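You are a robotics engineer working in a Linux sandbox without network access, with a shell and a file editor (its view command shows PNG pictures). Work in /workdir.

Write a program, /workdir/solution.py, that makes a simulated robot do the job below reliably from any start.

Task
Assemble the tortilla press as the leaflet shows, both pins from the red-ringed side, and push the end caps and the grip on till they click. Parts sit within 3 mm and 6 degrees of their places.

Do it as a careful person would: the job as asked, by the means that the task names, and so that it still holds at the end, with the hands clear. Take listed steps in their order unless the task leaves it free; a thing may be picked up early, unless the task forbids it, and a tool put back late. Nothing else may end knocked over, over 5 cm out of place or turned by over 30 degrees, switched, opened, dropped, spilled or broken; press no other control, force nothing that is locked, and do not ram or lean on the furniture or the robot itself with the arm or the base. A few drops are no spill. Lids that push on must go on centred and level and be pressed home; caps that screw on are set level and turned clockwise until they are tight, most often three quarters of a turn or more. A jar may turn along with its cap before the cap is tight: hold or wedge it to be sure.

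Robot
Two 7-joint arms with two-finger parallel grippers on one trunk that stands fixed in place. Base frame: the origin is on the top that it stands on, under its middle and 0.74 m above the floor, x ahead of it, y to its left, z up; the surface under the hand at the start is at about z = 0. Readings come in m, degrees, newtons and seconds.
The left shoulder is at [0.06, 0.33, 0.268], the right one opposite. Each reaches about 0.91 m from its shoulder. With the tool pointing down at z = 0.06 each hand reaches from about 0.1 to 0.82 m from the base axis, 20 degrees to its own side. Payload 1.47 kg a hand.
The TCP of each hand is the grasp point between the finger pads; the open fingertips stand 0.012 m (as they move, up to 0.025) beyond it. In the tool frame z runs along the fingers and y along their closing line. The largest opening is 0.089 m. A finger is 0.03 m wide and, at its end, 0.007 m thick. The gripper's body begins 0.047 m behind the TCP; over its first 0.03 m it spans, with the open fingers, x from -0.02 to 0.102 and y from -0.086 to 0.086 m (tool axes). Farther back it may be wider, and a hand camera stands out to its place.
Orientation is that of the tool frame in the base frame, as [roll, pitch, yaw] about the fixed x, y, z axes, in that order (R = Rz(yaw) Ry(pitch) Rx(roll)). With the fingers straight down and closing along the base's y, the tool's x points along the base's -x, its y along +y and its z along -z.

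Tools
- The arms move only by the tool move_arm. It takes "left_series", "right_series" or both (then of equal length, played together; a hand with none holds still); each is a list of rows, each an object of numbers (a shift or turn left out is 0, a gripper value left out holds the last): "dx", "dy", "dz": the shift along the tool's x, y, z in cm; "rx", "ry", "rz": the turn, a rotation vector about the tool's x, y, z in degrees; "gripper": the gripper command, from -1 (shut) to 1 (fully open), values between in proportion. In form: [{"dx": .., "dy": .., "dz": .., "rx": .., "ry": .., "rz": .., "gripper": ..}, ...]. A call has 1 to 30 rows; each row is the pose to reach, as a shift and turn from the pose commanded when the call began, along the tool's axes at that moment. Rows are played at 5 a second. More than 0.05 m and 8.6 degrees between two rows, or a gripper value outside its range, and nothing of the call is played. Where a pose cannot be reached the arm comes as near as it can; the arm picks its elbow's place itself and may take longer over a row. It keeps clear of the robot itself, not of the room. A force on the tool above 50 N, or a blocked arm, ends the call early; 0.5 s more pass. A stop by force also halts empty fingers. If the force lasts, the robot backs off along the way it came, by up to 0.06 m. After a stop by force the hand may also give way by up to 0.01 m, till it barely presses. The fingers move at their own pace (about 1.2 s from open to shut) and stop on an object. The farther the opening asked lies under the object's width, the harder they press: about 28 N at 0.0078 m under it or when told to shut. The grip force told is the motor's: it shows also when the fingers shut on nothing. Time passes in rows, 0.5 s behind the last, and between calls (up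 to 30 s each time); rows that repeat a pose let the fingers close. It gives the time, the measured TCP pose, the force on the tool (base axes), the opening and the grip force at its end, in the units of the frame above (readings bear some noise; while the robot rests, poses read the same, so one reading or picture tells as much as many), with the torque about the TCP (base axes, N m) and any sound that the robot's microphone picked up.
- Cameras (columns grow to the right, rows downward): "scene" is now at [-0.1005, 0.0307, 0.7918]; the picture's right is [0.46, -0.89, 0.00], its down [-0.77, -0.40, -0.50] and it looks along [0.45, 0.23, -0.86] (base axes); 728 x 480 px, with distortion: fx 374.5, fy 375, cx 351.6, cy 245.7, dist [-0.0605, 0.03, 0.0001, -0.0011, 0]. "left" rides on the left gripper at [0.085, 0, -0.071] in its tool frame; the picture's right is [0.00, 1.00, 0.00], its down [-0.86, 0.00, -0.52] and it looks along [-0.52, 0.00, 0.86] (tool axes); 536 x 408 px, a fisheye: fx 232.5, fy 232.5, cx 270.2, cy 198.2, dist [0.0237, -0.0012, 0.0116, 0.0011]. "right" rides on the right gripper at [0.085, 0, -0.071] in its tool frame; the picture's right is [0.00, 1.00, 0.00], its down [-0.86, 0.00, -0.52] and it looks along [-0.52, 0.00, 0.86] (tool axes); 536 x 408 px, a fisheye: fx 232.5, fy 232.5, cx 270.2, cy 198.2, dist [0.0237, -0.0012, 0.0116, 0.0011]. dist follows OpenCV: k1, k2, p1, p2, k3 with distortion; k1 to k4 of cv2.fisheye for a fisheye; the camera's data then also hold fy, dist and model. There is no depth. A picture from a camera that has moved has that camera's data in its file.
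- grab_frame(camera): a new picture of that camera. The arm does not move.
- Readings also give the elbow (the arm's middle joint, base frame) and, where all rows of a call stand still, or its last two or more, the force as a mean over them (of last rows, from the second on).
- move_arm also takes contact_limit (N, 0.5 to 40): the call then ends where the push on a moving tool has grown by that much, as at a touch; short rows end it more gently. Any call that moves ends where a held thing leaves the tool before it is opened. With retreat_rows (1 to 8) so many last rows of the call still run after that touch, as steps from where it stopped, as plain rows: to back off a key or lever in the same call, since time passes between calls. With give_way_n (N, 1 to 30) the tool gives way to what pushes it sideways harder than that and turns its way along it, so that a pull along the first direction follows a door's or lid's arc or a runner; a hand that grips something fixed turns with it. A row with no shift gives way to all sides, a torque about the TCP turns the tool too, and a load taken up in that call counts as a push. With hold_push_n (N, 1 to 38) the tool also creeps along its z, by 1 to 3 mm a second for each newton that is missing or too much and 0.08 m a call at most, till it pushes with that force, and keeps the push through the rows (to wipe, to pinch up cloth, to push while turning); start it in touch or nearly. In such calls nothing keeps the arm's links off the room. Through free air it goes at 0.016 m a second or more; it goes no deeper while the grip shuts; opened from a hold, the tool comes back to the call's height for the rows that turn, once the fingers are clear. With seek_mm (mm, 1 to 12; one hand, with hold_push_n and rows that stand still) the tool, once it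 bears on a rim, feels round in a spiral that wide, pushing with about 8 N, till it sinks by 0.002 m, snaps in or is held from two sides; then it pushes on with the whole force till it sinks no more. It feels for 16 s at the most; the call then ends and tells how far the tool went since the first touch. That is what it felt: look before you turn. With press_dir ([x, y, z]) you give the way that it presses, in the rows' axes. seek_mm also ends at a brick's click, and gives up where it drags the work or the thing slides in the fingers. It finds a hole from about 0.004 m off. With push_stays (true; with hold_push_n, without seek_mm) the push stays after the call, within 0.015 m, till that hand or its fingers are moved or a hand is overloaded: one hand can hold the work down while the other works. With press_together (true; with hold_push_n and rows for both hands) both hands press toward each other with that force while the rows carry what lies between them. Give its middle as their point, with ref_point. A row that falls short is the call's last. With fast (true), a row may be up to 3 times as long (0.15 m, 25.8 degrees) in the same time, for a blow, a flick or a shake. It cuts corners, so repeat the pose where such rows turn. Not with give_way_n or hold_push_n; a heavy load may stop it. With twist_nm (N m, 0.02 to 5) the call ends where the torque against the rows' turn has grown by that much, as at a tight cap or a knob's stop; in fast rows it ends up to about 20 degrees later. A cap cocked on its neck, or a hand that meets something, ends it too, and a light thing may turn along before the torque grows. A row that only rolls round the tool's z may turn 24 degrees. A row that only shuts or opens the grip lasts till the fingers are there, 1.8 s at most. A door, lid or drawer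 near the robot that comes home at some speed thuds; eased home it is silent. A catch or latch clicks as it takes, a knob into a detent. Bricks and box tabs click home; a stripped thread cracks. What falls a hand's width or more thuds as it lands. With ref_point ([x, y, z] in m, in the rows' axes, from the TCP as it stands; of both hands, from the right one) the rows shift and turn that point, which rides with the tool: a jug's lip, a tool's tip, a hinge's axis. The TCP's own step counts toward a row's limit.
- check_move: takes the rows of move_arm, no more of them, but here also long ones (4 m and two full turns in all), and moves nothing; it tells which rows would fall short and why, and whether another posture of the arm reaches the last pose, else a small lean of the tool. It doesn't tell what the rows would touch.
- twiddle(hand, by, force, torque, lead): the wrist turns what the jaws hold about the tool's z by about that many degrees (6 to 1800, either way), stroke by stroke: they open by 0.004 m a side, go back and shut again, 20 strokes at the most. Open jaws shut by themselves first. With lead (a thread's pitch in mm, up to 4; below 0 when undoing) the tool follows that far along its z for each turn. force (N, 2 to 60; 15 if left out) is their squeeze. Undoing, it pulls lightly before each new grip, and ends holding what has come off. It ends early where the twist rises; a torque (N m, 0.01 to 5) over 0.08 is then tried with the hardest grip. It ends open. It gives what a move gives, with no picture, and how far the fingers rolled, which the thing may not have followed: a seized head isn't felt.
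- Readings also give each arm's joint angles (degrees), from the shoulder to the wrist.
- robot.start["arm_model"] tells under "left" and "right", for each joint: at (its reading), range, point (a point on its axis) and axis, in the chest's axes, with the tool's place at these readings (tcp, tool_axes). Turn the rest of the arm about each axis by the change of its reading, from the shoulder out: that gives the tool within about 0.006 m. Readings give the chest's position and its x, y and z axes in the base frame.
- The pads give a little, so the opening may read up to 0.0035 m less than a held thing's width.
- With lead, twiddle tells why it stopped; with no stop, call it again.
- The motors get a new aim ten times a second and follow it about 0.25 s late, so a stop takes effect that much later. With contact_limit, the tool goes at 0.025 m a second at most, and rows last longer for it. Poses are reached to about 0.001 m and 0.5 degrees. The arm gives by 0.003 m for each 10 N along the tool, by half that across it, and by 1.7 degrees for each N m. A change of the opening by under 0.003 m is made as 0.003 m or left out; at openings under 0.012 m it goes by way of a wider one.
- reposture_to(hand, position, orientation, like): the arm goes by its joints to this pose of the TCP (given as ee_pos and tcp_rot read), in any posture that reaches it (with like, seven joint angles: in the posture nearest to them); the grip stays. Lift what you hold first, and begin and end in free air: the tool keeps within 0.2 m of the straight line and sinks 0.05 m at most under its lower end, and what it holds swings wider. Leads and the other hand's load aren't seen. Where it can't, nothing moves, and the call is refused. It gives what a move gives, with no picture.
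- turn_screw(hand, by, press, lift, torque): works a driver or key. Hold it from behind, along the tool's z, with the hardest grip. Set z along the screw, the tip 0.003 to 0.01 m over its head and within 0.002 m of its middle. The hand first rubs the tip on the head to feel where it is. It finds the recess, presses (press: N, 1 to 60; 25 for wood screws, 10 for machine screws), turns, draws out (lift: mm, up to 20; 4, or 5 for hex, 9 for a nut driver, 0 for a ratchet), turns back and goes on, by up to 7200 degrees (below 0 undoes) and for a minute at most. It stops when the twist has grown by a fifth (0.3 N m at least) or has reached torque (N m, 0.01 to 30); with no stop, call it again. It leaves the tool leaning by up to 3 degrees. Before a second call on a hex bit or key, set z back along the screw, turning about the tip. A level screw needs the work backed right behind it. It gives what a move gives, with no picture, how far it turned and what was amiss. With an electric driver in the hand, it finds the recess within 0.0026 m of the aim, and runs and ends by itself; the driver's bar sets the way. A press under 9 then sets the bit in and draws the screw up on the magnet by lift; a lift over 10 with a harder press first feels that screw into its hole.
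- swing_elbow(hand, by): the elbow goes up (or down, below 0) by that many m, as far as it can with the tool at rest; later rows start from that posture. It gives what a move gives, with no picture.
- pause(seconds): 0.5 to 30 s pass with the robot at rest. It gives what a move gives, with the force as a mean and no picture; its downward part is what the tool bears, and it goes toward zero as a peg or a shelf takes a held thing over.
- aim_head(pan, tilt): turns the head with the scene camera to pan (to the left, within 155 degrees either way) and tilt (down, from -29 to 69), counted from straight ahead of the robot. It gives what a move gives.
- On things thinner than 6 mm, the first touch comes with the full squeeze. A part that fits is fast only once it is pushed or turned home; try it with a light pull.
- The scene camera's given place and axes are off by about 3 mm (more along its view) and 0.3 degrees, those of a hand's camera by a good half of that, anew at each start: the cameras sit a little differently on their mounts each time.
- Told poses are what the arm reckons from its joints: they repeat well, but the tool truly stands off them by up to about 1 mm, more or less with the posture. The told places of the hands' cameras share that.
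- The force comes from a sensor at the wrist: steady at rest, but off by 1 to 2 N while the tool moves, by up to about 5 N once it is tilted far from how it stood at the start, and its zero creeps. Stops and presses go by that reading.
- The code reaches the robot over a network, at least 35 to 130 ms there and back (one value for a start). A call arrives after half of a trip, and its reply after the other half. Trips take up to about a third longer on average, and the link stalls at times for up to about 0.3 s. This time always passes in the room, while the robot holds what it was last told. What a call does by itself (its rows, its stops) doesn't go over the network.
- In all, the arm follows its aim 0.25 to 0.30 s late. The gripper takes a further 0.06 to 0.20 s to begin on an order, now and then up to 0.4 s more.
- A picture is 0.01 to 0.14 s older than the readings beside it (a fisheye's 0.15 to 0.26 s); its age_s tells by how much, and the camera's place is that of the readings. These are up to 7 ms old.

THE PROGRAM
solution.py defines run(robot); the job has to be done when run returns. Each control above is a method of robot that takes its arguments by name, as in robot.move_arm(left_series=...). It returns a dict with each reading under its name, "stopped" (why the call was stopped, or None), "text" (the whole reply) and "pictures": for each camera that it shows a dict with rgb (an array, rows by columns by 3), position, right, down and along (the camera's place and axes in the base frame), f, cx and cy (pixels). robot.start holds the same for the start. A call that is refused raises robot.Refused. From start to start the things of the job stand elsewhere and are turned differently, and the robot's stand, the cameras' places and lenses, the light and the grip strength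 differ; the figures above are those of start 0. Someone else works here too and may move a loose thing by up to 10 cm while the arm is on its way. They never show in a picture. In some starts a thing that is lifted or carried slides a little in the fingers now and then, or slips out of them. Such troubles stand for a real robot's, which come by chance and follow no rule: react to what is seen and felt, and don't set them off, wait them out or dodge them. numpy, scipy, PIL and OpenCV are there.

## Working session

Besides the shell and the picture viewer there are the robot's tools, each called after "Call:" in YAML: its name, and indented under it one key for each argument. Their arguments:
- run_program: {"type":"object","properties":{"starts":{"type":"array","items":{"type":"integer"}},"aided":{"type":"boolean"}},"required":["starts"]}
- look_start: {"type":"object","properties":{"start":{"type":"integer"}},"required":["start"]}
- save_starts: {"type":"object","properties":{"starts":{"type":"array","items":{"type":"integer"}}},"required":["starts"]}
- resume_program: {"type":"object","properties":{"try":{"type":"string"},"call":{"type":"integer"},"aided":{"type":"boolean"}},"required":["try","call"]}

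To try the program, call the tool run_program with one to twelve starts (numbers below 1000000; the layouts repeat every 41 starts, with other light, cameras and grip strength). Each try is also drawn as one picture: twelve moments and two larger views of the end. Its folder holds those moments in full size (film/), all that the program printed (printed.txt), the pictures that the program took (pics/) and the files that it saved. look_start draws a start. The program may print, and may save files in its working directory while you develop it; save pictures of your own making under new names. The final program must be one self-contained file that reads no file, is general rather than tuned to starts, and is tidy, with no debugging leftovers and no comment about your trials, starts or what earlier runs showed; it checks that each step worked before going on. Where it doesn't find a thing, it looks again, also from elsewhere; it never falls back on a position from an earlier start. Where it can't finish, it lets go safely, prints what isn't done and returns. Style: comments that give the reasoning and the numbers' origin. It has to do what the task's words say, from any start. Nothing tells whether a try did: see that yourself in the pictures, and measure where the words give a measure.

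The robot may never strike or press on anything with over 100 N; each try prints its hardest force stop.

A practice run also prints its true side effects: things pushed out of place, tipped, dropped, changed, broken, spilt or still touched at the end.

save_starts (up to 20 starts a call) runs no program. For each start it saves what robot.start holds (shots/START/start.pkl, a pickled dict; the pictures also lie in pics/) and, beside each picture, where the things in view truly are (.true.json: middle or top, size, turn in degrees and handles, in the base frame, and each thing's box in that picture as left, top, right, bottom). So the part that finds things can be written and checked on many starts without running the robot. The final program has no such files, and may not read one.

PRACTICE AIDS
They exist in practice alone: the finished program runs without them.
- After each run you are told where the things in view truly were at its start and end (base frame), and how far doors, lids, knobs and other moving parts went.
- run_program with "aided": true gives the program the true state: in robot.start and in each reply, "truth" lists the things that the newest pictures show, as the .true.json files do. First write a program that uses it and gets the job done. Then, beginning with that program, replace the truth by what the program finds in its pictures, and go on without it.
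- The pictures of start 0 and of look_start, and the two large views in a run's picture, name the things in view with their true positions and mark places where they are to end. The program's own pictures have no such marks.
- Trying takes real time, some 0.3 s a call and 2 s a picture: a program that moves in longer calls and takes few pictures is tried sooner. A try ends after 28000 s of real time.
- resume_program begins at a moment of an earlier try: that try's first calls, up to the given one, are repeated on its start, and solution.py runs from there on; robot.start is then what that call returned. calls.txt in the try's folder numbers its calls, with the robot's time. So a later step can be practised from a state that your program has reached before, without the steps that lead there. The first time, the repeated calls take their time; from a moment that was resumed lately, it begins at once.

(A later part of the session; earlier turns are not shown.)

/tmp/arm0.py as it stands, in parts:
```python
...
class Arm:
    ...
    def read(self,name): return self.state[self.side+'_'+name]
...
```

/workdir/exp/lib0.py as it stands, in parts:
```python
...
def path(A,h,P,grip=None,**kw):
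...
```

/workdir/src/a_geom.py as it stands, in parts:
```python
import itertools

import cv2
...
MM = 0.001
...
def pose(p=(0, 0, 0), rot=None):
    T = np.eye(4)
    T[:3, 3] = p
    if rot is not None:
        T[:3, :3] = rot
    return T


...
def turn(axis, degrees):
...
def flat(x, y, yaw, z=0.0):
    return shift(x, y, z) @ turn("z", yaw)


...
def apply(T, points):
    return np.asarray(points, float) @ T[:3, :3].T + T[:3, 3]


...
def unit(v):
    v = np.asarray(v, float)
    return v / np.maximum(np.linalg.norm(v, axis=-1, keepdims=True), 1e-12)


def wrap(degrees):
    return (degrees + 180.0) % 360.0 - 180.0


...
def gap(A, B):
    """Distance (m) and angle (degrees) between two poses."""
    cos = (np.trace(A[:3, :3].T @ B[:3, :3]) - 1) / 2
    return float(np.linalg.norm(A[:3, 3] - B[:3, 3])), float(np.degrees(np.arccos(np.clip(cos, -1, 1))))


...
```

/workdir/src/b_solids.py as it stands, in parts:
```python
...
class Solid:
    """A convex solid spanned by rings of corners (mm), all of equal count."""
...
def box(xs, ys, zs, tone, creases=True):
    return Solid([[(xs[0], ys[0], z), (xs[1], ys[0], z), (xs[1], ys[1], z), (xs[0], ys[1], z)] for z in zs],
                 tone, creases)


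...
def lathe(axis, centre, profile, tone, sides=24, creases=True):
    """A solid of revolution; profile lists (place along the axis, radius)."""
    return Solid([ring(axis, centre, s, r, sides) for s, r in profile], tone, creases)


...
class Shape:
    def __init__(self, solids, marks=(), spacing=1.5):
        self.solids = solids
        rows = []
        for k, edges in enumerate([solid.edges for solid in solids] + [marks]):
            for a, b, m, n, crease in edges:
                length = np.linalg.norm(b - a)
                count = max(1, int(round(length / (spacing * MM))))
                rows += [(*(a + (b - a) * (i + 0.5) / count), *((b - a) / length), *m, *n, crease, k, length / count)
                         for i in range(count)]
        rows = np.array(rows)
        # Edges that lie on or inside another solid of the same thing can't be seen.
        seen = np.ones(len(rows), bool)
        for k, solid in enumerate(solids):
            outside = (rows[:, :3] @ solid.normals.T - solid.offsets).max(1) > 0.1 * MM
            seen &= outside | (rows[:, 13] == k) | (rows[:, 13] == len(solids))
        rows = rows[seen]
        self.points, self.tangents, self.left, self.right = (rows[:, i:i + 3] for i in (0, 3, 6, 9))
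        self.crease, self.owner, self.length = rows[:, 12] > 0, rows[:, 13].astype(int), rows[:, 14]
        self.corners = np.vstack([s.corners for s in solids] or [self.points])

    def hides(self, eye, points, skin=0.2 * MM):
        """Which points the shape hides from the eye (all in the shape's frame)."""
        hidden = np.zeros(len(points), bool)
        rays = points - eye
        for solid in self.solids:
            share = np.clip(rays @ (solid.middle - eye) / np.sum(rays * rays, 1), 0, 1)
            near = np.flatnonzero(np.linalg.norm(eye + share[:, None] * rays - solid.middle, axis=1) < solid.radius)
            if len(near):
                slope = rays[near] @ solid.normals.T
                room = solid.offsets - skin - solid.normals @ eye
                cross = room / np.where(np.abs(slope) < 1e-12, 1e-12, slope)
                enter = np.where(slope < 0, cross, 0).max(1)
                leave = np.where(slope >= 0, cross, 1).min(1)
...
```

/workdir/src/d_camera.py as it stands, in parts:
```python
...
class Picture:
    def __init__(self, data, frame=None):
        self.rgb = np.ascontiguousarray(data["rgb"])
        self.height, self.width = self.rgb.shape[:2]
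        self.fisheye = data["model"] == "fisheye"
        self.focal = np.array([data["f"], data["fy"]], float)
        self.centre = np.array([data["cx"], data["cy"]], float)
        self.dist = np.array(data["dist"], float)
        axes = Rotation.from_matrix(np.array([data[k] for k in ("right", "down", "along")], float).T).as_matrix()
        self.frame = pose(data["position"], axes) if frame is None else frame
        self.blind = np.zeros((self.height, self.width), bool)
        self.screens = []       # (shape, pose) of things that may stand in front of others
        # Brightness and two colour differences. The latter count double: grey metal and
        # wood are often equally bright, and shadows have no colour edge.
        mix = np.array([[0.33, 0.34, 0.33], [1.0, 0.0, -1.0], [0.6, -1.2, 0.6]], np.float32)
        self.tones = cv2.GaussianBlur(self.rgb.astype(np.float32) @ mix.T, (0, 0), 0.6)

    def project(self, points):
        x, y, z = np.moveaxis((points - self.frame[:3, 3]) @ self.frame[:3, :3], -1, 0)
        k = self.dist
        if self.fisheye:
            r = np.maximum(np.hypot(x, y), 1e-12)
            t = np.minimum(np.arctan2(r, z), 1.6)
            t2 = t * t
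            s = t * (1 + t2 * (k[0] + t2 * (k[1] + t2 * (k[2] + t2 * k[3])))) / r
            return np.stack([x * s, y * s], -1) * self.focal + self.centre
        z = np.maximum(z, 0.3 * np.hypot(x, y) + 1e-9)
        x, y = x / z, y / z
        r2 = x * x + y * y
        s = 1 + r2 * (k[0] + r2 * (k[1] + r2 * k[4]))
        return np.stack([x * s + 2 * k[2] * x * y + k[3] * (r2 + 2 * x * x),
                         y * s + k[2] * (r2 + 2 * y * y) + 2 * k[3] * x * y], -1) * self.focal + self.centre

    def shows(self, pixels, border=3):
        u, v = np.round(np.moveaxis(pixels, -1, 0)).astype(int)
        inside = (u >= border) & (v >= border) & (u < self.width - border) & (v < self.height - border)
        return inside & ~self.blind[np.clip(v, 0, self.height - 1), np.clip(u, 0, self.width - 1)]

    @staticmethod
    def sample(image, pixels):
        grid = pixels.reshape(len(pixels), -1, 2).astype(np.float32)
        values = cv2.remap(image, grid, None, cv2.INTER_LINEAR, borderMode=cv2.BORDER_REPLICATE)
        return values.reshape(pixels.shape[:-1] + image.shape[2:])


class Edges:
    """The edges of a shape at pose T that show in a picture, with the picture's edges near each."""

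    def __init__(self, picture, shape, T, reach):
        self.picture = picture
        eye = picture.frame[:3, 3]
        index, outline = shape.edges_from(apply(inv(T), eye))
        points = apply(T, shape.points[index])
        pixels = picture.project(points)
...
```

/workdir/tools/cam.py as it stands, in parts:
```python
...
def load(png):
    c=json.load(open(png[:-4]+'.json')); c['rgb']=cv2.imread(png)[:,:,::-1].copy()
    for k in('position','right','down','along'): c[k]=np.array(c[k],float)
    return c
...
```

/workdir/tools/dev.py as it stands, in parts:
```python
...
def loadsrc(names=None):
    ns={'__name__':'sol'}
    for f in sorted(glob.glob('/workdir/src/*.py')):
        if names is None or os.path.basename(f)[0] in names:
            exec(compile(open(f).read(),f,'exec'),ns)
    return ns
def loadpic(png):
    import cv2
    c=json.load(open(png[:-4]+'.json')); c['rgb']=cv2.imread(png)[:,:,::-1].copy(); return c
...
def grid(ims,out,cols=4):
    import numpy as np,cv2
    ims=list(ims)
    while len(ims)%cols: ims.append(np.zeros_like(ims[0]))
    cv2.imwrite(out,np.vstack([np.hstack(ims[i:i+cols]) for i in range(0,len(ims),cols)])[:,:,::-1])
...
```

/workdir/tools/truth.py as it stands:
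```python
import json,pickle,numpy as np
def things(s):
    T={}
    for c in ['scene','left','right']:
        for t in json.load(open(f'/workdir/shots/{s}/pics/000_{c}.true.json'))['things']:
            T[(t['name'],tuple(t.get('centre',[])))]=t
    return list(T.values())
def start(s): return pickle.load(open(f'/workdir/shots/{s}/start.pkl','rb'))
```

View /tmp/m.png

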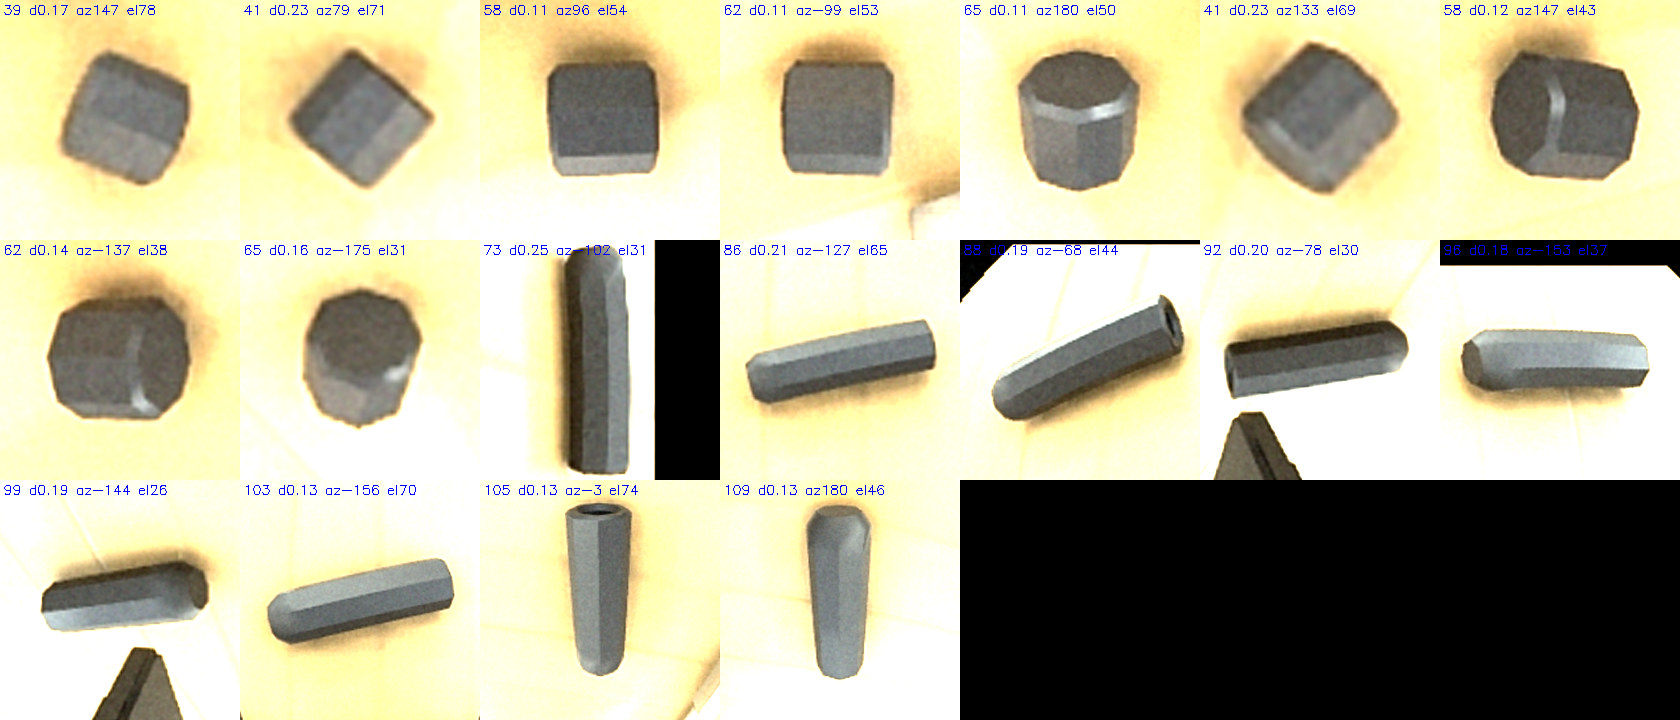

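```bash
cd /workdir && python3 - <<'EOF'
import re
s=open('src/a_geom.py').read()
s=s.replace('''def wrap(degrees):''','''def dot(a, b):
    return np.sum(a * b, -1, keepdims=True)


def across(v, axis):
    """The part of v at right angles to a unit axis."""
    return v - dot(v, axis) * axis


def wrap(degrees):''')
open('src/a_geom.py','w').write(s)
s=open('src/b_solids.py').read()
s=s.replace('''        self.corners = np.vstack([s.corners for s in solids] or [self.points])
''','''        self.corners = np.vstack([s.corners for s in solids] or [self.points])
        self.low, self.high = self.corners.min(0), self.corners.max(0)
        # A thinner set of points, one in each cell of 12 mm, stands for the shape when it is carried.
        self.hull = self.points[np.unique(np.round(self.points / (12 * MM)), axis=0, return_index=True)[1]]

    def distance(self, points, within):
        """How far the points are from the shape at least; close to the truth if less than `within`."""
        result = np.linalg.norm(points - np.clip(points, self.low, self.high), axis=1)
        near = result < within
        if near.any():
            result[near] = np.maximum(result[near] - 1e-9 * (result[near] == 0), np.min(
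                [(points[near] @ s.normals.T - s.offsets).max(1) for s in self.solids], 0))
        return result
''')
s=s.replace('''            result[near] = np.maximum(result[near] - 1e-9 * (result[near] == 0), np.min(
                [(points[near] @ s.normals.T - s.offsets).max(1) for s in self.solids], 0))
''','''            faces = np.min([(points[near] @ s.normals.T - s.offsets).max(1) for s in self.solids], 0)
            result[near] = np.where(faces < 0, faces, np.maximum(faces, result[near]))
''')
open('src/b_solids.py','w').write(s)
EOF
cat > src/f_body.py <<'EOF'


# ----------------------------------------------------------------------------
# The robot's own body (lengths from its arm_model; girths from its pictures, rounded up)
# ----------------------------------------------------------------------------

SHOULDER = {"left": np.array([0.06, 0.33, 0.268]), "right": np.array([0.06, -0.33, 0.268])}
UP = np.array([0.0, 0.0, 1.0])
OPEN = 0.0889               # the widest opening
UPPER_ARM, FOREARM = 0.2977, 0.3512
FOREARM_KINK = np.radians(12.75)    # between the forearm's tube and the line from elbow to wrist
COLUMN = Shape([lathe("z", (0, 0, 0), [(0, 66), (20, 66)], "white", 12),
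                lathe("z", (0, 0, 0), [(20, 50), (190, 50)], "white", 12),
                lathe("z", (0, 0, 0), [(190, 60), (230, 72), (330, 72)], "white", 12)], (), 50)
POLE = Shape([lathe("z", (0, 0, 0), [(0, 56), (40, 56)], "black", 12),
              box((-30, 65), (-25, 25), (0, 110), "black"),
              lathe("z", (0, 0, 0), [(40, 30), (800, 30)], "black", 12)], (), 50)


def fingertip(opening):
    """How far the fingertips stand beyond the TCP: they swing on links of 55 mm."""
    return np.sqrt(0.055 ** 2 - (opening / 2 - 0.009) ** 2) - 0.030


def upright(p, yaw, lean=0.0):
    """A tool pose with the fingers down and the camera towards yaw; leaning lowers the camera."""
    return pose(p) @ turn("z", yaw) @ turn("y", lean) @ turn("x", 180)


def hand_balls(opening):
    """Balls (x, y, z, radius) that fill the hand, in the tool frame. The fingers' come first."""
    h, t = opening / 2 / MM, fingertip(opening) / MM
    half = [(x, h + 4, t - back, 4.5) for x in (-11, 0, 11) for back in (4, 13, 24)]
    half += [(x, h + 9, t - 23, 8) for x in (-6, 6)]
    half += [(0, h + 20, t - 44, 22), (0, h / 2 + 28, t / 2 - 60, 25), (0, 15, -84, 42), (0, 12, -115, 45)]
    balls = [(x, s * y, z, r) for x, y, z, r in half for s in (1, -1)]
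    balls += [(82, 0, -72, 28), (62, 0, -105, 28), (45, 0, -135, 28), (0, 0, -155, 50), (0, 0, -200, 50),
              (0, 0, -247, 52)]
    return np.array(balls) * MM


FINGER_BALLS, HAND_BALLS = 22, len(hand_balls(OPEN))


class Posture:
    """An arm at one or more tool poses. Unless its place is given, the elbow stands as high as it can."""

    def __init__(self, side, poses, opening=OPEN, elbow=None):
        self.poses = np.reshape(poses, (-1, 4, 4))
        self.shoulder, self.opening = SHOULDER[side], opening
        x, z, tcp = self.poses[:, :3, 0], self.poses[:, :3, 2], self.poses[:, :3, 3]
        # The wrist's middle lies 247 mm behind the TCP and 76 mm aside, towards the elbow.
        top = tcp - 0.247 * z
        out = unit(across((top - self.shoulder) * (1, 1, 0), z))
        for _ in range(3):
            self.wrist = top - 0.076 * out
            line = unit(self.wrist - self.shoulder)
            span = dot(self.wrist - self.shoulder, line)
            cos = np.clip((UPPER_ARM ** 2 + span ** 2 - FOREARM ** 2) / (2 * UPPER_ARM * span), -1, 1)
            self.elbow = self.shoulder + UPPER_ARM * (cos * line + np.sqrt(1 - cos ** 2) * unit(across(UP, line)))
            if elbow is not None:
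                self.elbow = np.tile(elbow, (len(z), 1))
            self.tube = unit(self.wrist - self.elbow)
            outer = unit(across(self.elbow - self.shoulder, self.tube))
            self.tube = np.cos(FOREARM_KINK) * self.tube - np.sin(FOREARM_KINK) * outer
            bent = across(self.tube, z)
            out = unit(bent) * np.where(dot(bent, out) < 0, -1, 1)
        self.span = span[:, 0]
        self.bend = np.degrees(np.arctan2(dot(self.tube, out), dot(self.tube, z)))[:, 0]
        self.roll = np.degrees(np.arctan2(dot(np.cross(x, out), z), dot(x, out)))[:, 0]

    def slack(self):
        """How far (m) each pose is inside the reach. The arm stretches to 0.649 m and folds to 0.132 m
        from shoulder to wrist, and a wrist that is nearly straight would spin round."""
        return np.minimum(np.minimum(0.640 - self.span, self.span - 0.150), (self.bend - 10) * 0.004)

    def balls(self):
        """Middles (poses x balls x 3) and radii, from the fingers to the upper arm."""
        hand = hand_balls(self.opening)
        middles = hand[:, :3] @ self.poses[:, :3, :3].transpose(0, 2, 1) + self.poses[:, None, :3, 3]
        links = [self.wrist - back * self.tube for back in (0, 0.07, 0.14, 0.21, 0.28)]
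        links += [self.shoulder + share * (self.elbow - self.shoulder) for share in (1, 0.75, 0.5, 0.25, 0)]
        radii = [0.06, 0.06, 0.055, 0.055, 0.065, 0.09, 0.07, 0.07, 0.085, 0.10]
        return np.concatenate([middles, np.stack(links, 1)], 1), np.r_[hand[:, 3], radii]
EOF
cat > /tmp/v.py <<'EOF'
import sys; sys.path.insert(0,'/workdir/tools')
from dev import *
ns=loadsrc('abf'); globals().update({k:v for k,v in ns.items() if k!='__name__'})
np.set_printoptions(precision=3,suppress=True,linewidth=200)
last=None
for run in ('007_start22','010_start22'):
  L=pickle.load(open(f'/workdir/runs/{run}/log.pkl','rb'))
  for n,kw,r in L:
    for side in('left','right'):
        if side+'_ee_pos' not in r or side+'_series' not in kw: continue
        T=pose(r[side+'_ee_pos'],Rotation.from_euler('xyz',r[side+'_tcp_rot'],degrees=True).as_matrix())
        if last is not None and gap(T,last)[0]<0.1: continue
        last=T; P=Posture(side,T); Q=Posture(side,T,elbow=r[side+'_elbow'])
        print(side,T[:3,3],r[side+'_joint angles'],'|',P.bend,P.roll,P.elbow[0]-r[side+'_elbow'],Q.bend,Q.roll,np.linalg.norm(Q.wrist-Q.elbow).round(3),P.span)
EOF
OMP_NUM_THREADS=1 python3 /tmp/v.py
```

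```text
right [ 0.34  -0.368  0.08 ] [-13.3, -20.9, 6.3, 165.3, 3.8, 35.6, -13.4] | [35.621] [10.67] [-0.001 -0.011  0.001] [35.745] [13.41] 0.351 [0.215]
right [ 0.441 -0.262  0.068] [6.3, 1.2, 3.6, 145.9, 0.1, 32.6, -80.6] | [32.622] [80.723] [-0.001  0.    -0.   ] [32.551] [80.638] 0.351 [0.313]
right [ 0.349 -0.501  0.2  ] [-32.5, -24.5, 1.8, 145.5, 1.0, 59.0, 58.5] | [59.03] [-59.183] [-0.002 -0.003  0.   ] [59.101] [-58.491] 0.351 [0.315]
left [0.443 0.048 0.082] [31.6, 13.6, 4.8, 126.2, -2.0, 40.3, 29.2] | [40.313] [27.975] [-0.004 -0.004 -0.   ] [40.227] [29.261] 0.351 [0.405]
left [ 0.433 -0.162  0.088] [48.0, 36.7, 6.1, 89.2, -4.7, 54.1, 56.0] | [53.958] [53.325] [-0.01  -0.008  0.   ] [54.05] [56.139] 0.351 [0.544]
left [0.349 0.3   0.2  ] [17.9, -35.5, -10.7, 152.6, -7.2, 62.6, 102.6] | [62.258] [96.339] [-0.005 -0.036  0.001] [62.61] [102.66] 0.351 [0.28]
right [ 0.422 -0.578  0.085] [-31.4, 7.3, -2.9, 134.4, 0.6, 38.3, 33.3] | [38.373] [-33.729] [-0.001 -0.001 -0.   ] [38.31] [-33.276] 0.351 [0.368]
right [ 0.326 -0.269  0.054] [-10.9, -18.6, 28.1, 167.7, 17.8, 30.2, 89.9] | [29.044] [-102.025] [ 0.009 -0.042  0.003] [30.252] [-89.529] 0.351 [0.201]
left [0.31  0.273 0.077] [33.3, -29.0, -25.1, 169.9, -19.3, 38.1, -140.2] | [36.353] [-153.931] [-0.012 -0.055  0.006] [38.181] [-140.155] 0.351 [0.189]
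right [ 0.478 -0.555  0.084] [-15.8, 13.4, -12.6, 126.5, 4.3, 40.4, 37.1] | [40.335] [-40.41] [-0.006 -0.013  0.001] [40.519] [-37.073] 0.352 [0.403]
right [ 0.556 -0.269  0.076] [8.1, 17.9, -1.1, 121.1, 0.6, 40.8, 95.6] | [40.893] [-96.116] [ 0.    -0.002 -0.   ] [40.848] [-95.688] 0.351 [0.427]
right [ 0.521 -0.17   0.134] [-2.1, 10.9, 21.9, 121.0, -5.1, 48.9, -95.6] | [48.82] [99.523] [-0.007  0.018  0.   ] [48.886] [95.569] 0.351 [0.427]
left [0.311 0.272 0.028] [35.9, -14.4, -28.7, 171.4, -18.3, 22.1, -142.0] | [21.085] [-154.357] [-0.008 -0.033  0.002] [21.982] [-141.343] 0.35 [0.181]
left [ 0.269 -0.166  0.077] [68.1, 24.0, -1.0, 111.7, 0.4, 44.2, -112.1] | [44.335] [-111.739] [0.002 0.001 0.   ] [44.354] [-112.232] 0.351 [0.465]
```

```bash
cd /workdir && sed -i 's/^FINGER_BALLS, HAND_BALLS = 22,/FINGER_BALLS, HAND_BALLS = 26,/' src/f_body.py && cat > /tmp/v.py <<'EOF'
import sys; sys.path.insert(0,'/workdir/tools')
from dev import *
import truth
ns=loadsrc('abcdf'); globals().update({k:v for k,v in ns.items() if k!='__name__'})
np.set_printoptions(precision=2,suppress=True,linewidth=200)
ims=[]
for s in (3,7,8,12,13,17,27,30):
    st=truth.start(s)
    for cam in('scene','left'):
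        p=Picture(st['pictures'][cam])
        rgb=cv2.GaussianBlur(p.rgb.astype(np.float32),(0,0),0.8)+4
        yel=np.log((rgb[...,0]+rgb[...,1])/2/rgb[...,2]); red=np.log(rgb[...,0]/rgb[...,1])
        h=300; w=int(h*p.width/p.height)
        ims.append(cv2.resize(p.rgb,(w,h)))
        ims.append(cv2.resize(cv2.applyColorMap(np.clip((yel+.2)*230,0,255).astype(np.uint8),cv2.COLORMAP_TURBO)[...,::-1],(w,h)))
rows=[np.hstack(ims[i:i+4]) for i in range(0,len(ims),4)]
cv2.imwrite('/tmp/m.png',np.vstack(rows)[...,::-1])
EOF
OMP_NUM_THREADS=1 python3 /tmp/v.py
```

```text
(no output)
```

View /tmp/m.png

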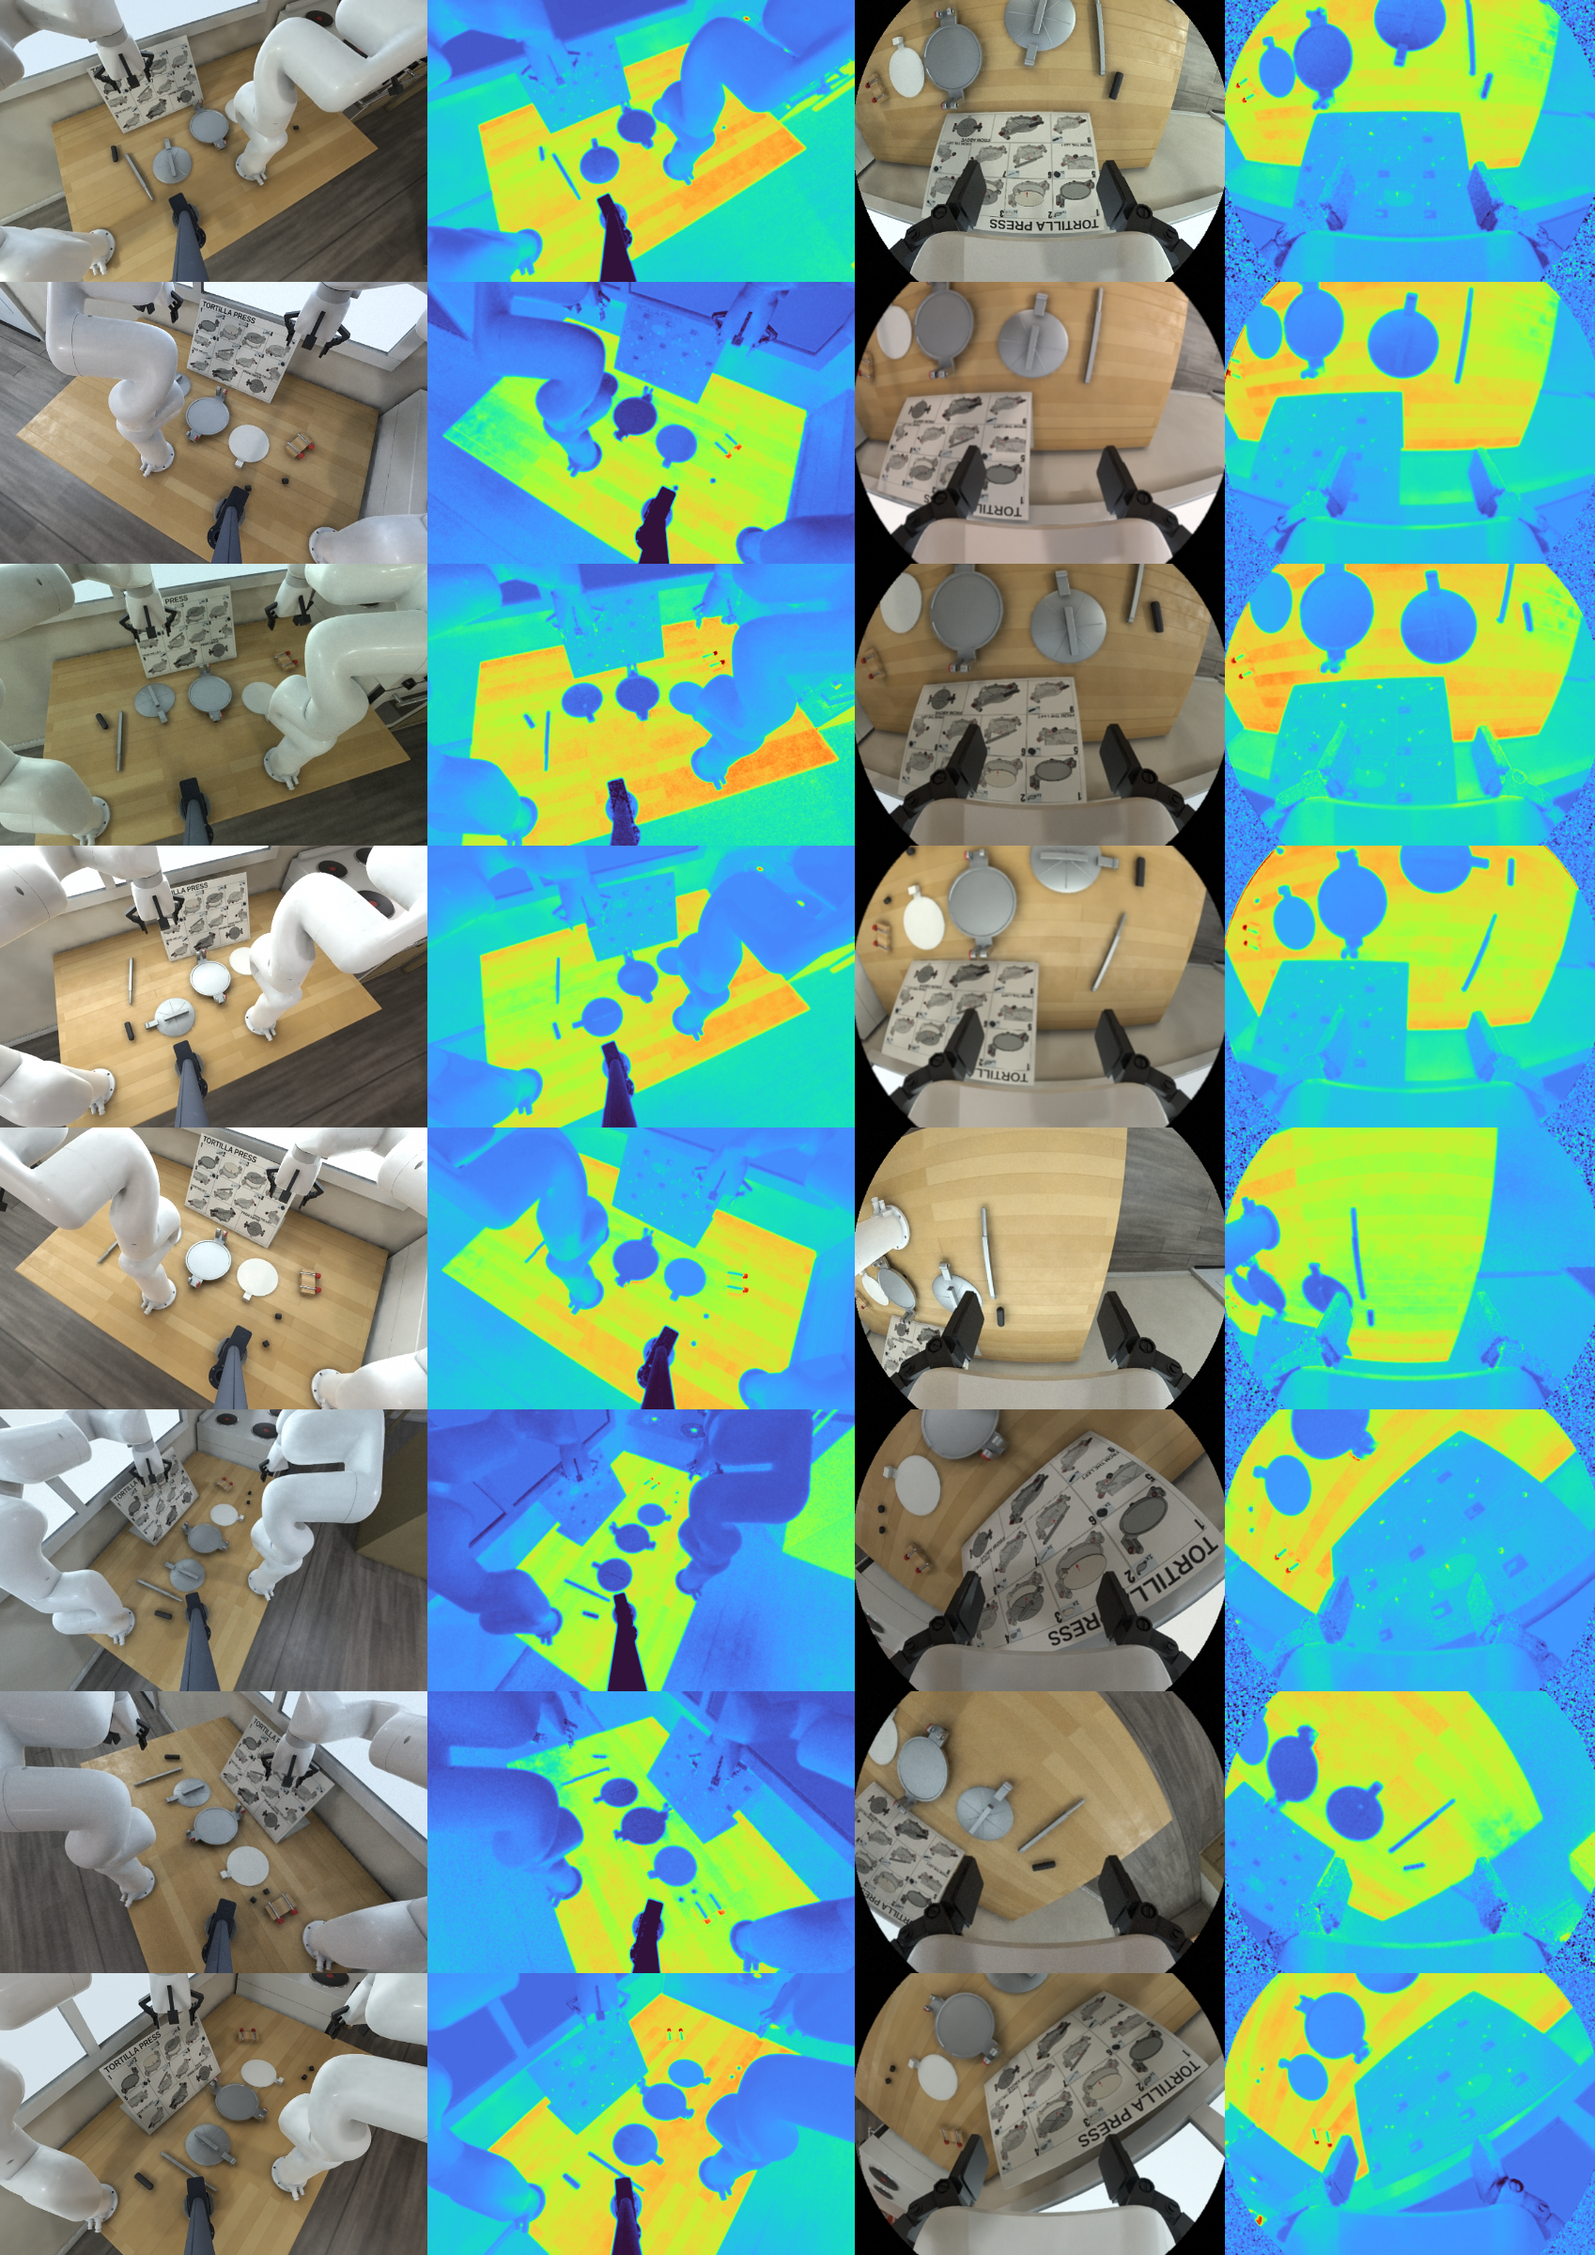

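```bash
cd /workdir && python3 - <<'EOF'
s=open('src/d_camera.py').read()
s=s.replace('''        self.tones = cv2.GaussianBlur(self.rgb.astype(np.float32) @ mix.T, (0, 0), 0.6)
''','''        self.tones = cv2.GaussianBlur(self.rgb.astype(np.float32) @ mix.T, (0, 0), 0.6)
        if self.fisheye:
            rows, columns = np.ogrid[:self.height, :self.width]
            self.blind |= np.hypot(columns - self.centre[0], rows - self.centre[1]) > 260

    @functools.cached_property
    def colours(self):
        """Per pixel, from 0 to 1: not wood, red, black. The wood itself serves as the white card:
        its yellowness lies about 0.5 above that of all the parts, whatever the light."""
        r, g, b = cv2.split(cv2.GaussianBlur(self.rgb.astype(np.float32), (0, 0), 0.7) + 4)
        yellow, red, light = np.log((r + g) / (2 * b)), np.log(r / g), (r + g + b) / 3
        wood = (yellow > 0.36) & (red < 0.5) & (light > 35) & ~self.blind
        if not wood.any():
            wood = ~self.blind
        red = np.clip((red - np.median(red[wood]) - 0.2) / 0.3, 0, 1)
        grey = np.clip((np.median(yellow[wood]) - 0.15 - yellow) / 0.2, 0, 1)
        dark = np.clip((0.62 - light / np.median(light[wood])) / 0.2, 0, 1)
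        return cv2.merge([np.maximum(grey, red), red, dark * np.minimum(2 * grey, 1) * (1 - red)])

    def cover(self, bodies, margin=2):
        """Marks as blind what convex bodies (each given by points) cover."""
        mask = np.zeros((self.height, self.width), np.uint8)
        for points in bodies:
            if ((points - self.frame[:3, 3]) @ self.frame[:3, 2] > 0).any():
                cv2.fillConvexPoly(mask, cv2.convexHull(np.round(self.project(points)).astype(np.int32)), 1)
        self.blind |= cv2.dilate(mask, np.ones((2 * margin + 1,) * 2, np.uint8)) > 0

    def cover_balls(self, middles, radii):
        eye, rims = self.frame[:3, 3], []
        angles = np.linspace(0, 2 * np.pi, 16, endpoint=False)[:, None]
        for middle, radius in zip(middles, radii):
            ray = unit(middle - eye)
            spread = np.arcsin(min(radius / np.linalg.norm(middle - eye), 0.8))
            if np.arccos(ray @ self.frame[:3, 2]) - spread < 1.15:
                u = unit(np.cross(ray, self.frame[:3, 0] + 0.37 * self.frame[:3, 1]))
                rims.append(eye + ray + np.tan(spread) * (np.cos(angles) * u + np.sin(angles) * np.cross(ray, u)))
        self.cover(rims)
''')
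open('src/d_camera.py','w').write(s)
s=open('src/a_geom.py').read()
s=s.replace("import itertools\n","import functools\nimport itertools\n")
open('src/a_geom.py','w').write(s)
s=open('src/c_parts.py').read()
s+='''
# The leaflet leans back on a stand; its origin is under its middle, with y pointing away from its face.
LEAFLET = Shape([Solid([[(x, -96.5, 0), (x, 96.5, 0), (x, 40, 265), (x, 36, 265)] for x in (-210, 210)], "white")],
                (), 6.0)
'''
open('src/c_parts.py','w').write(s)
s=open('src/f_body.py').read()
s=s.replace('''FINGER_BALLS, HAND_BALLS''','''def hand_outline(opening):
    """Convex pieces (points in the tool frame) of what a hand's camera sees of its own hand."""
    h, t = opening / 2 / MM, fingertip(opening) / MM
    pad = [(x, h + y, t - back) for x in (-15, 15) for y in (0, 8) for back in (0, 36)]
    back = [(x, h + y, t - back) for x in (-12, 12) for y in (4, 15) for back in (17, 40)]
    knuckle = [(x, h + y, t - back) for x in (-16, 16) for y, back in ((4, 36), (8, 31), (20, 33), (4, 50))]
    link = knuckle + [(x, y, -62) for x in (-16, 16) for y in (h / 2 + 4, 58 + h / 2)]
    pieces = [np.array(piece) * (1, s, 1) for piece in (pad, back, link) for s in (1, -1)]
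    pieces += [np.array([(x, y, z) for x, z in ((20, -47), (60, -90)) for y in (k, k + 20)])
               for k in range(-60, 60, 20)]
    return [piece * MM for piece in pieces]


FINGER_BALLS, HAND_BALLS''')
open('src/f_body.py','w').write(s)
EOF
cat > /tmp/v.py <<'EOF'
import sys; sys.path.insert(0,'/workdir/tools')
from dev import *
import truth
ns=loadsrc('abcdf'); globals().update({k:v for k,v in ns.items() if k!='__name__'})
CAM=pose((0.085,0,-0.0703),Rotation.from_matrix(np.array([[0,1,0],[-0.8557,0,-0.5175],[-0.5175,0,0.8557]]).T).as_matrix())
ims=[]
def show(p):
    im=np.clip(255*(p.rgb/255.)**0.6,0,255).astype(np.uint8)
    im=cv2.resize(im,None,fx=1.2,fy=1.2,interpolation=cv2.INTER_CUBIC)
    c,_=cv2.findContours(cv2.resize(p.blind.astype(np.uint8),None,fx=1.2,fy=1.2,interpolation=cv2.INTER_NEAREST),cv2.RETR_LIST,cv2.CHAIN_APPROX_NONE)
    cv2.drawContours(im,c,-1,(0,255,0),1); return cv2.resize(im,(643,490))
for f,w in(('009_start22/pics/188_left',.012),('009_start22/pics/178_left',.0348),('009_start22/pics/201_left',.012),('007_start22/pics/000_left',.0889),('007_start22/pics/045_left',.0159),('007_start22/pics/016_right',.026)):
    p=Picture(loadpic(f'/workdir/runs/{f}.png'),CAM); p.cover(hand_outline(w),1); ims.append(show(p))
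for s in(13,17,27):
    st=truth.start(s); p=Picture(st['pictures']['scene'])
    for side in('left','right'):
        T=pose(st[side+'_ee_pos'],Rotation.from_euler('xyz',st[side+'_tcp_rot'],degrees=True).as_matrix())
        m,r=Posture(side,T,elbow=st[side+'_elbow']).balls(); p.cover_balls(m[0],r)
        p.cover([s_.corners+SHOULDER[side]*(1,1,0) for s_ in COLUMN.solids])
    p.cover([s_.corners for s_ in POLE.solids])
    t=[t for t in truth.things(s) if t['name']=='leaflet'][0]
    p.cover([apply(flat(*t['centre'][:2],t['yaw']),LEAFLET.corners)],0)
    ims.append(show(p))
grid(ims,'/tmp/m.png',3)
EOF
OMP_NUM_THREADS=1 python3 /tmp/v.py
```

```text
(no output)
```

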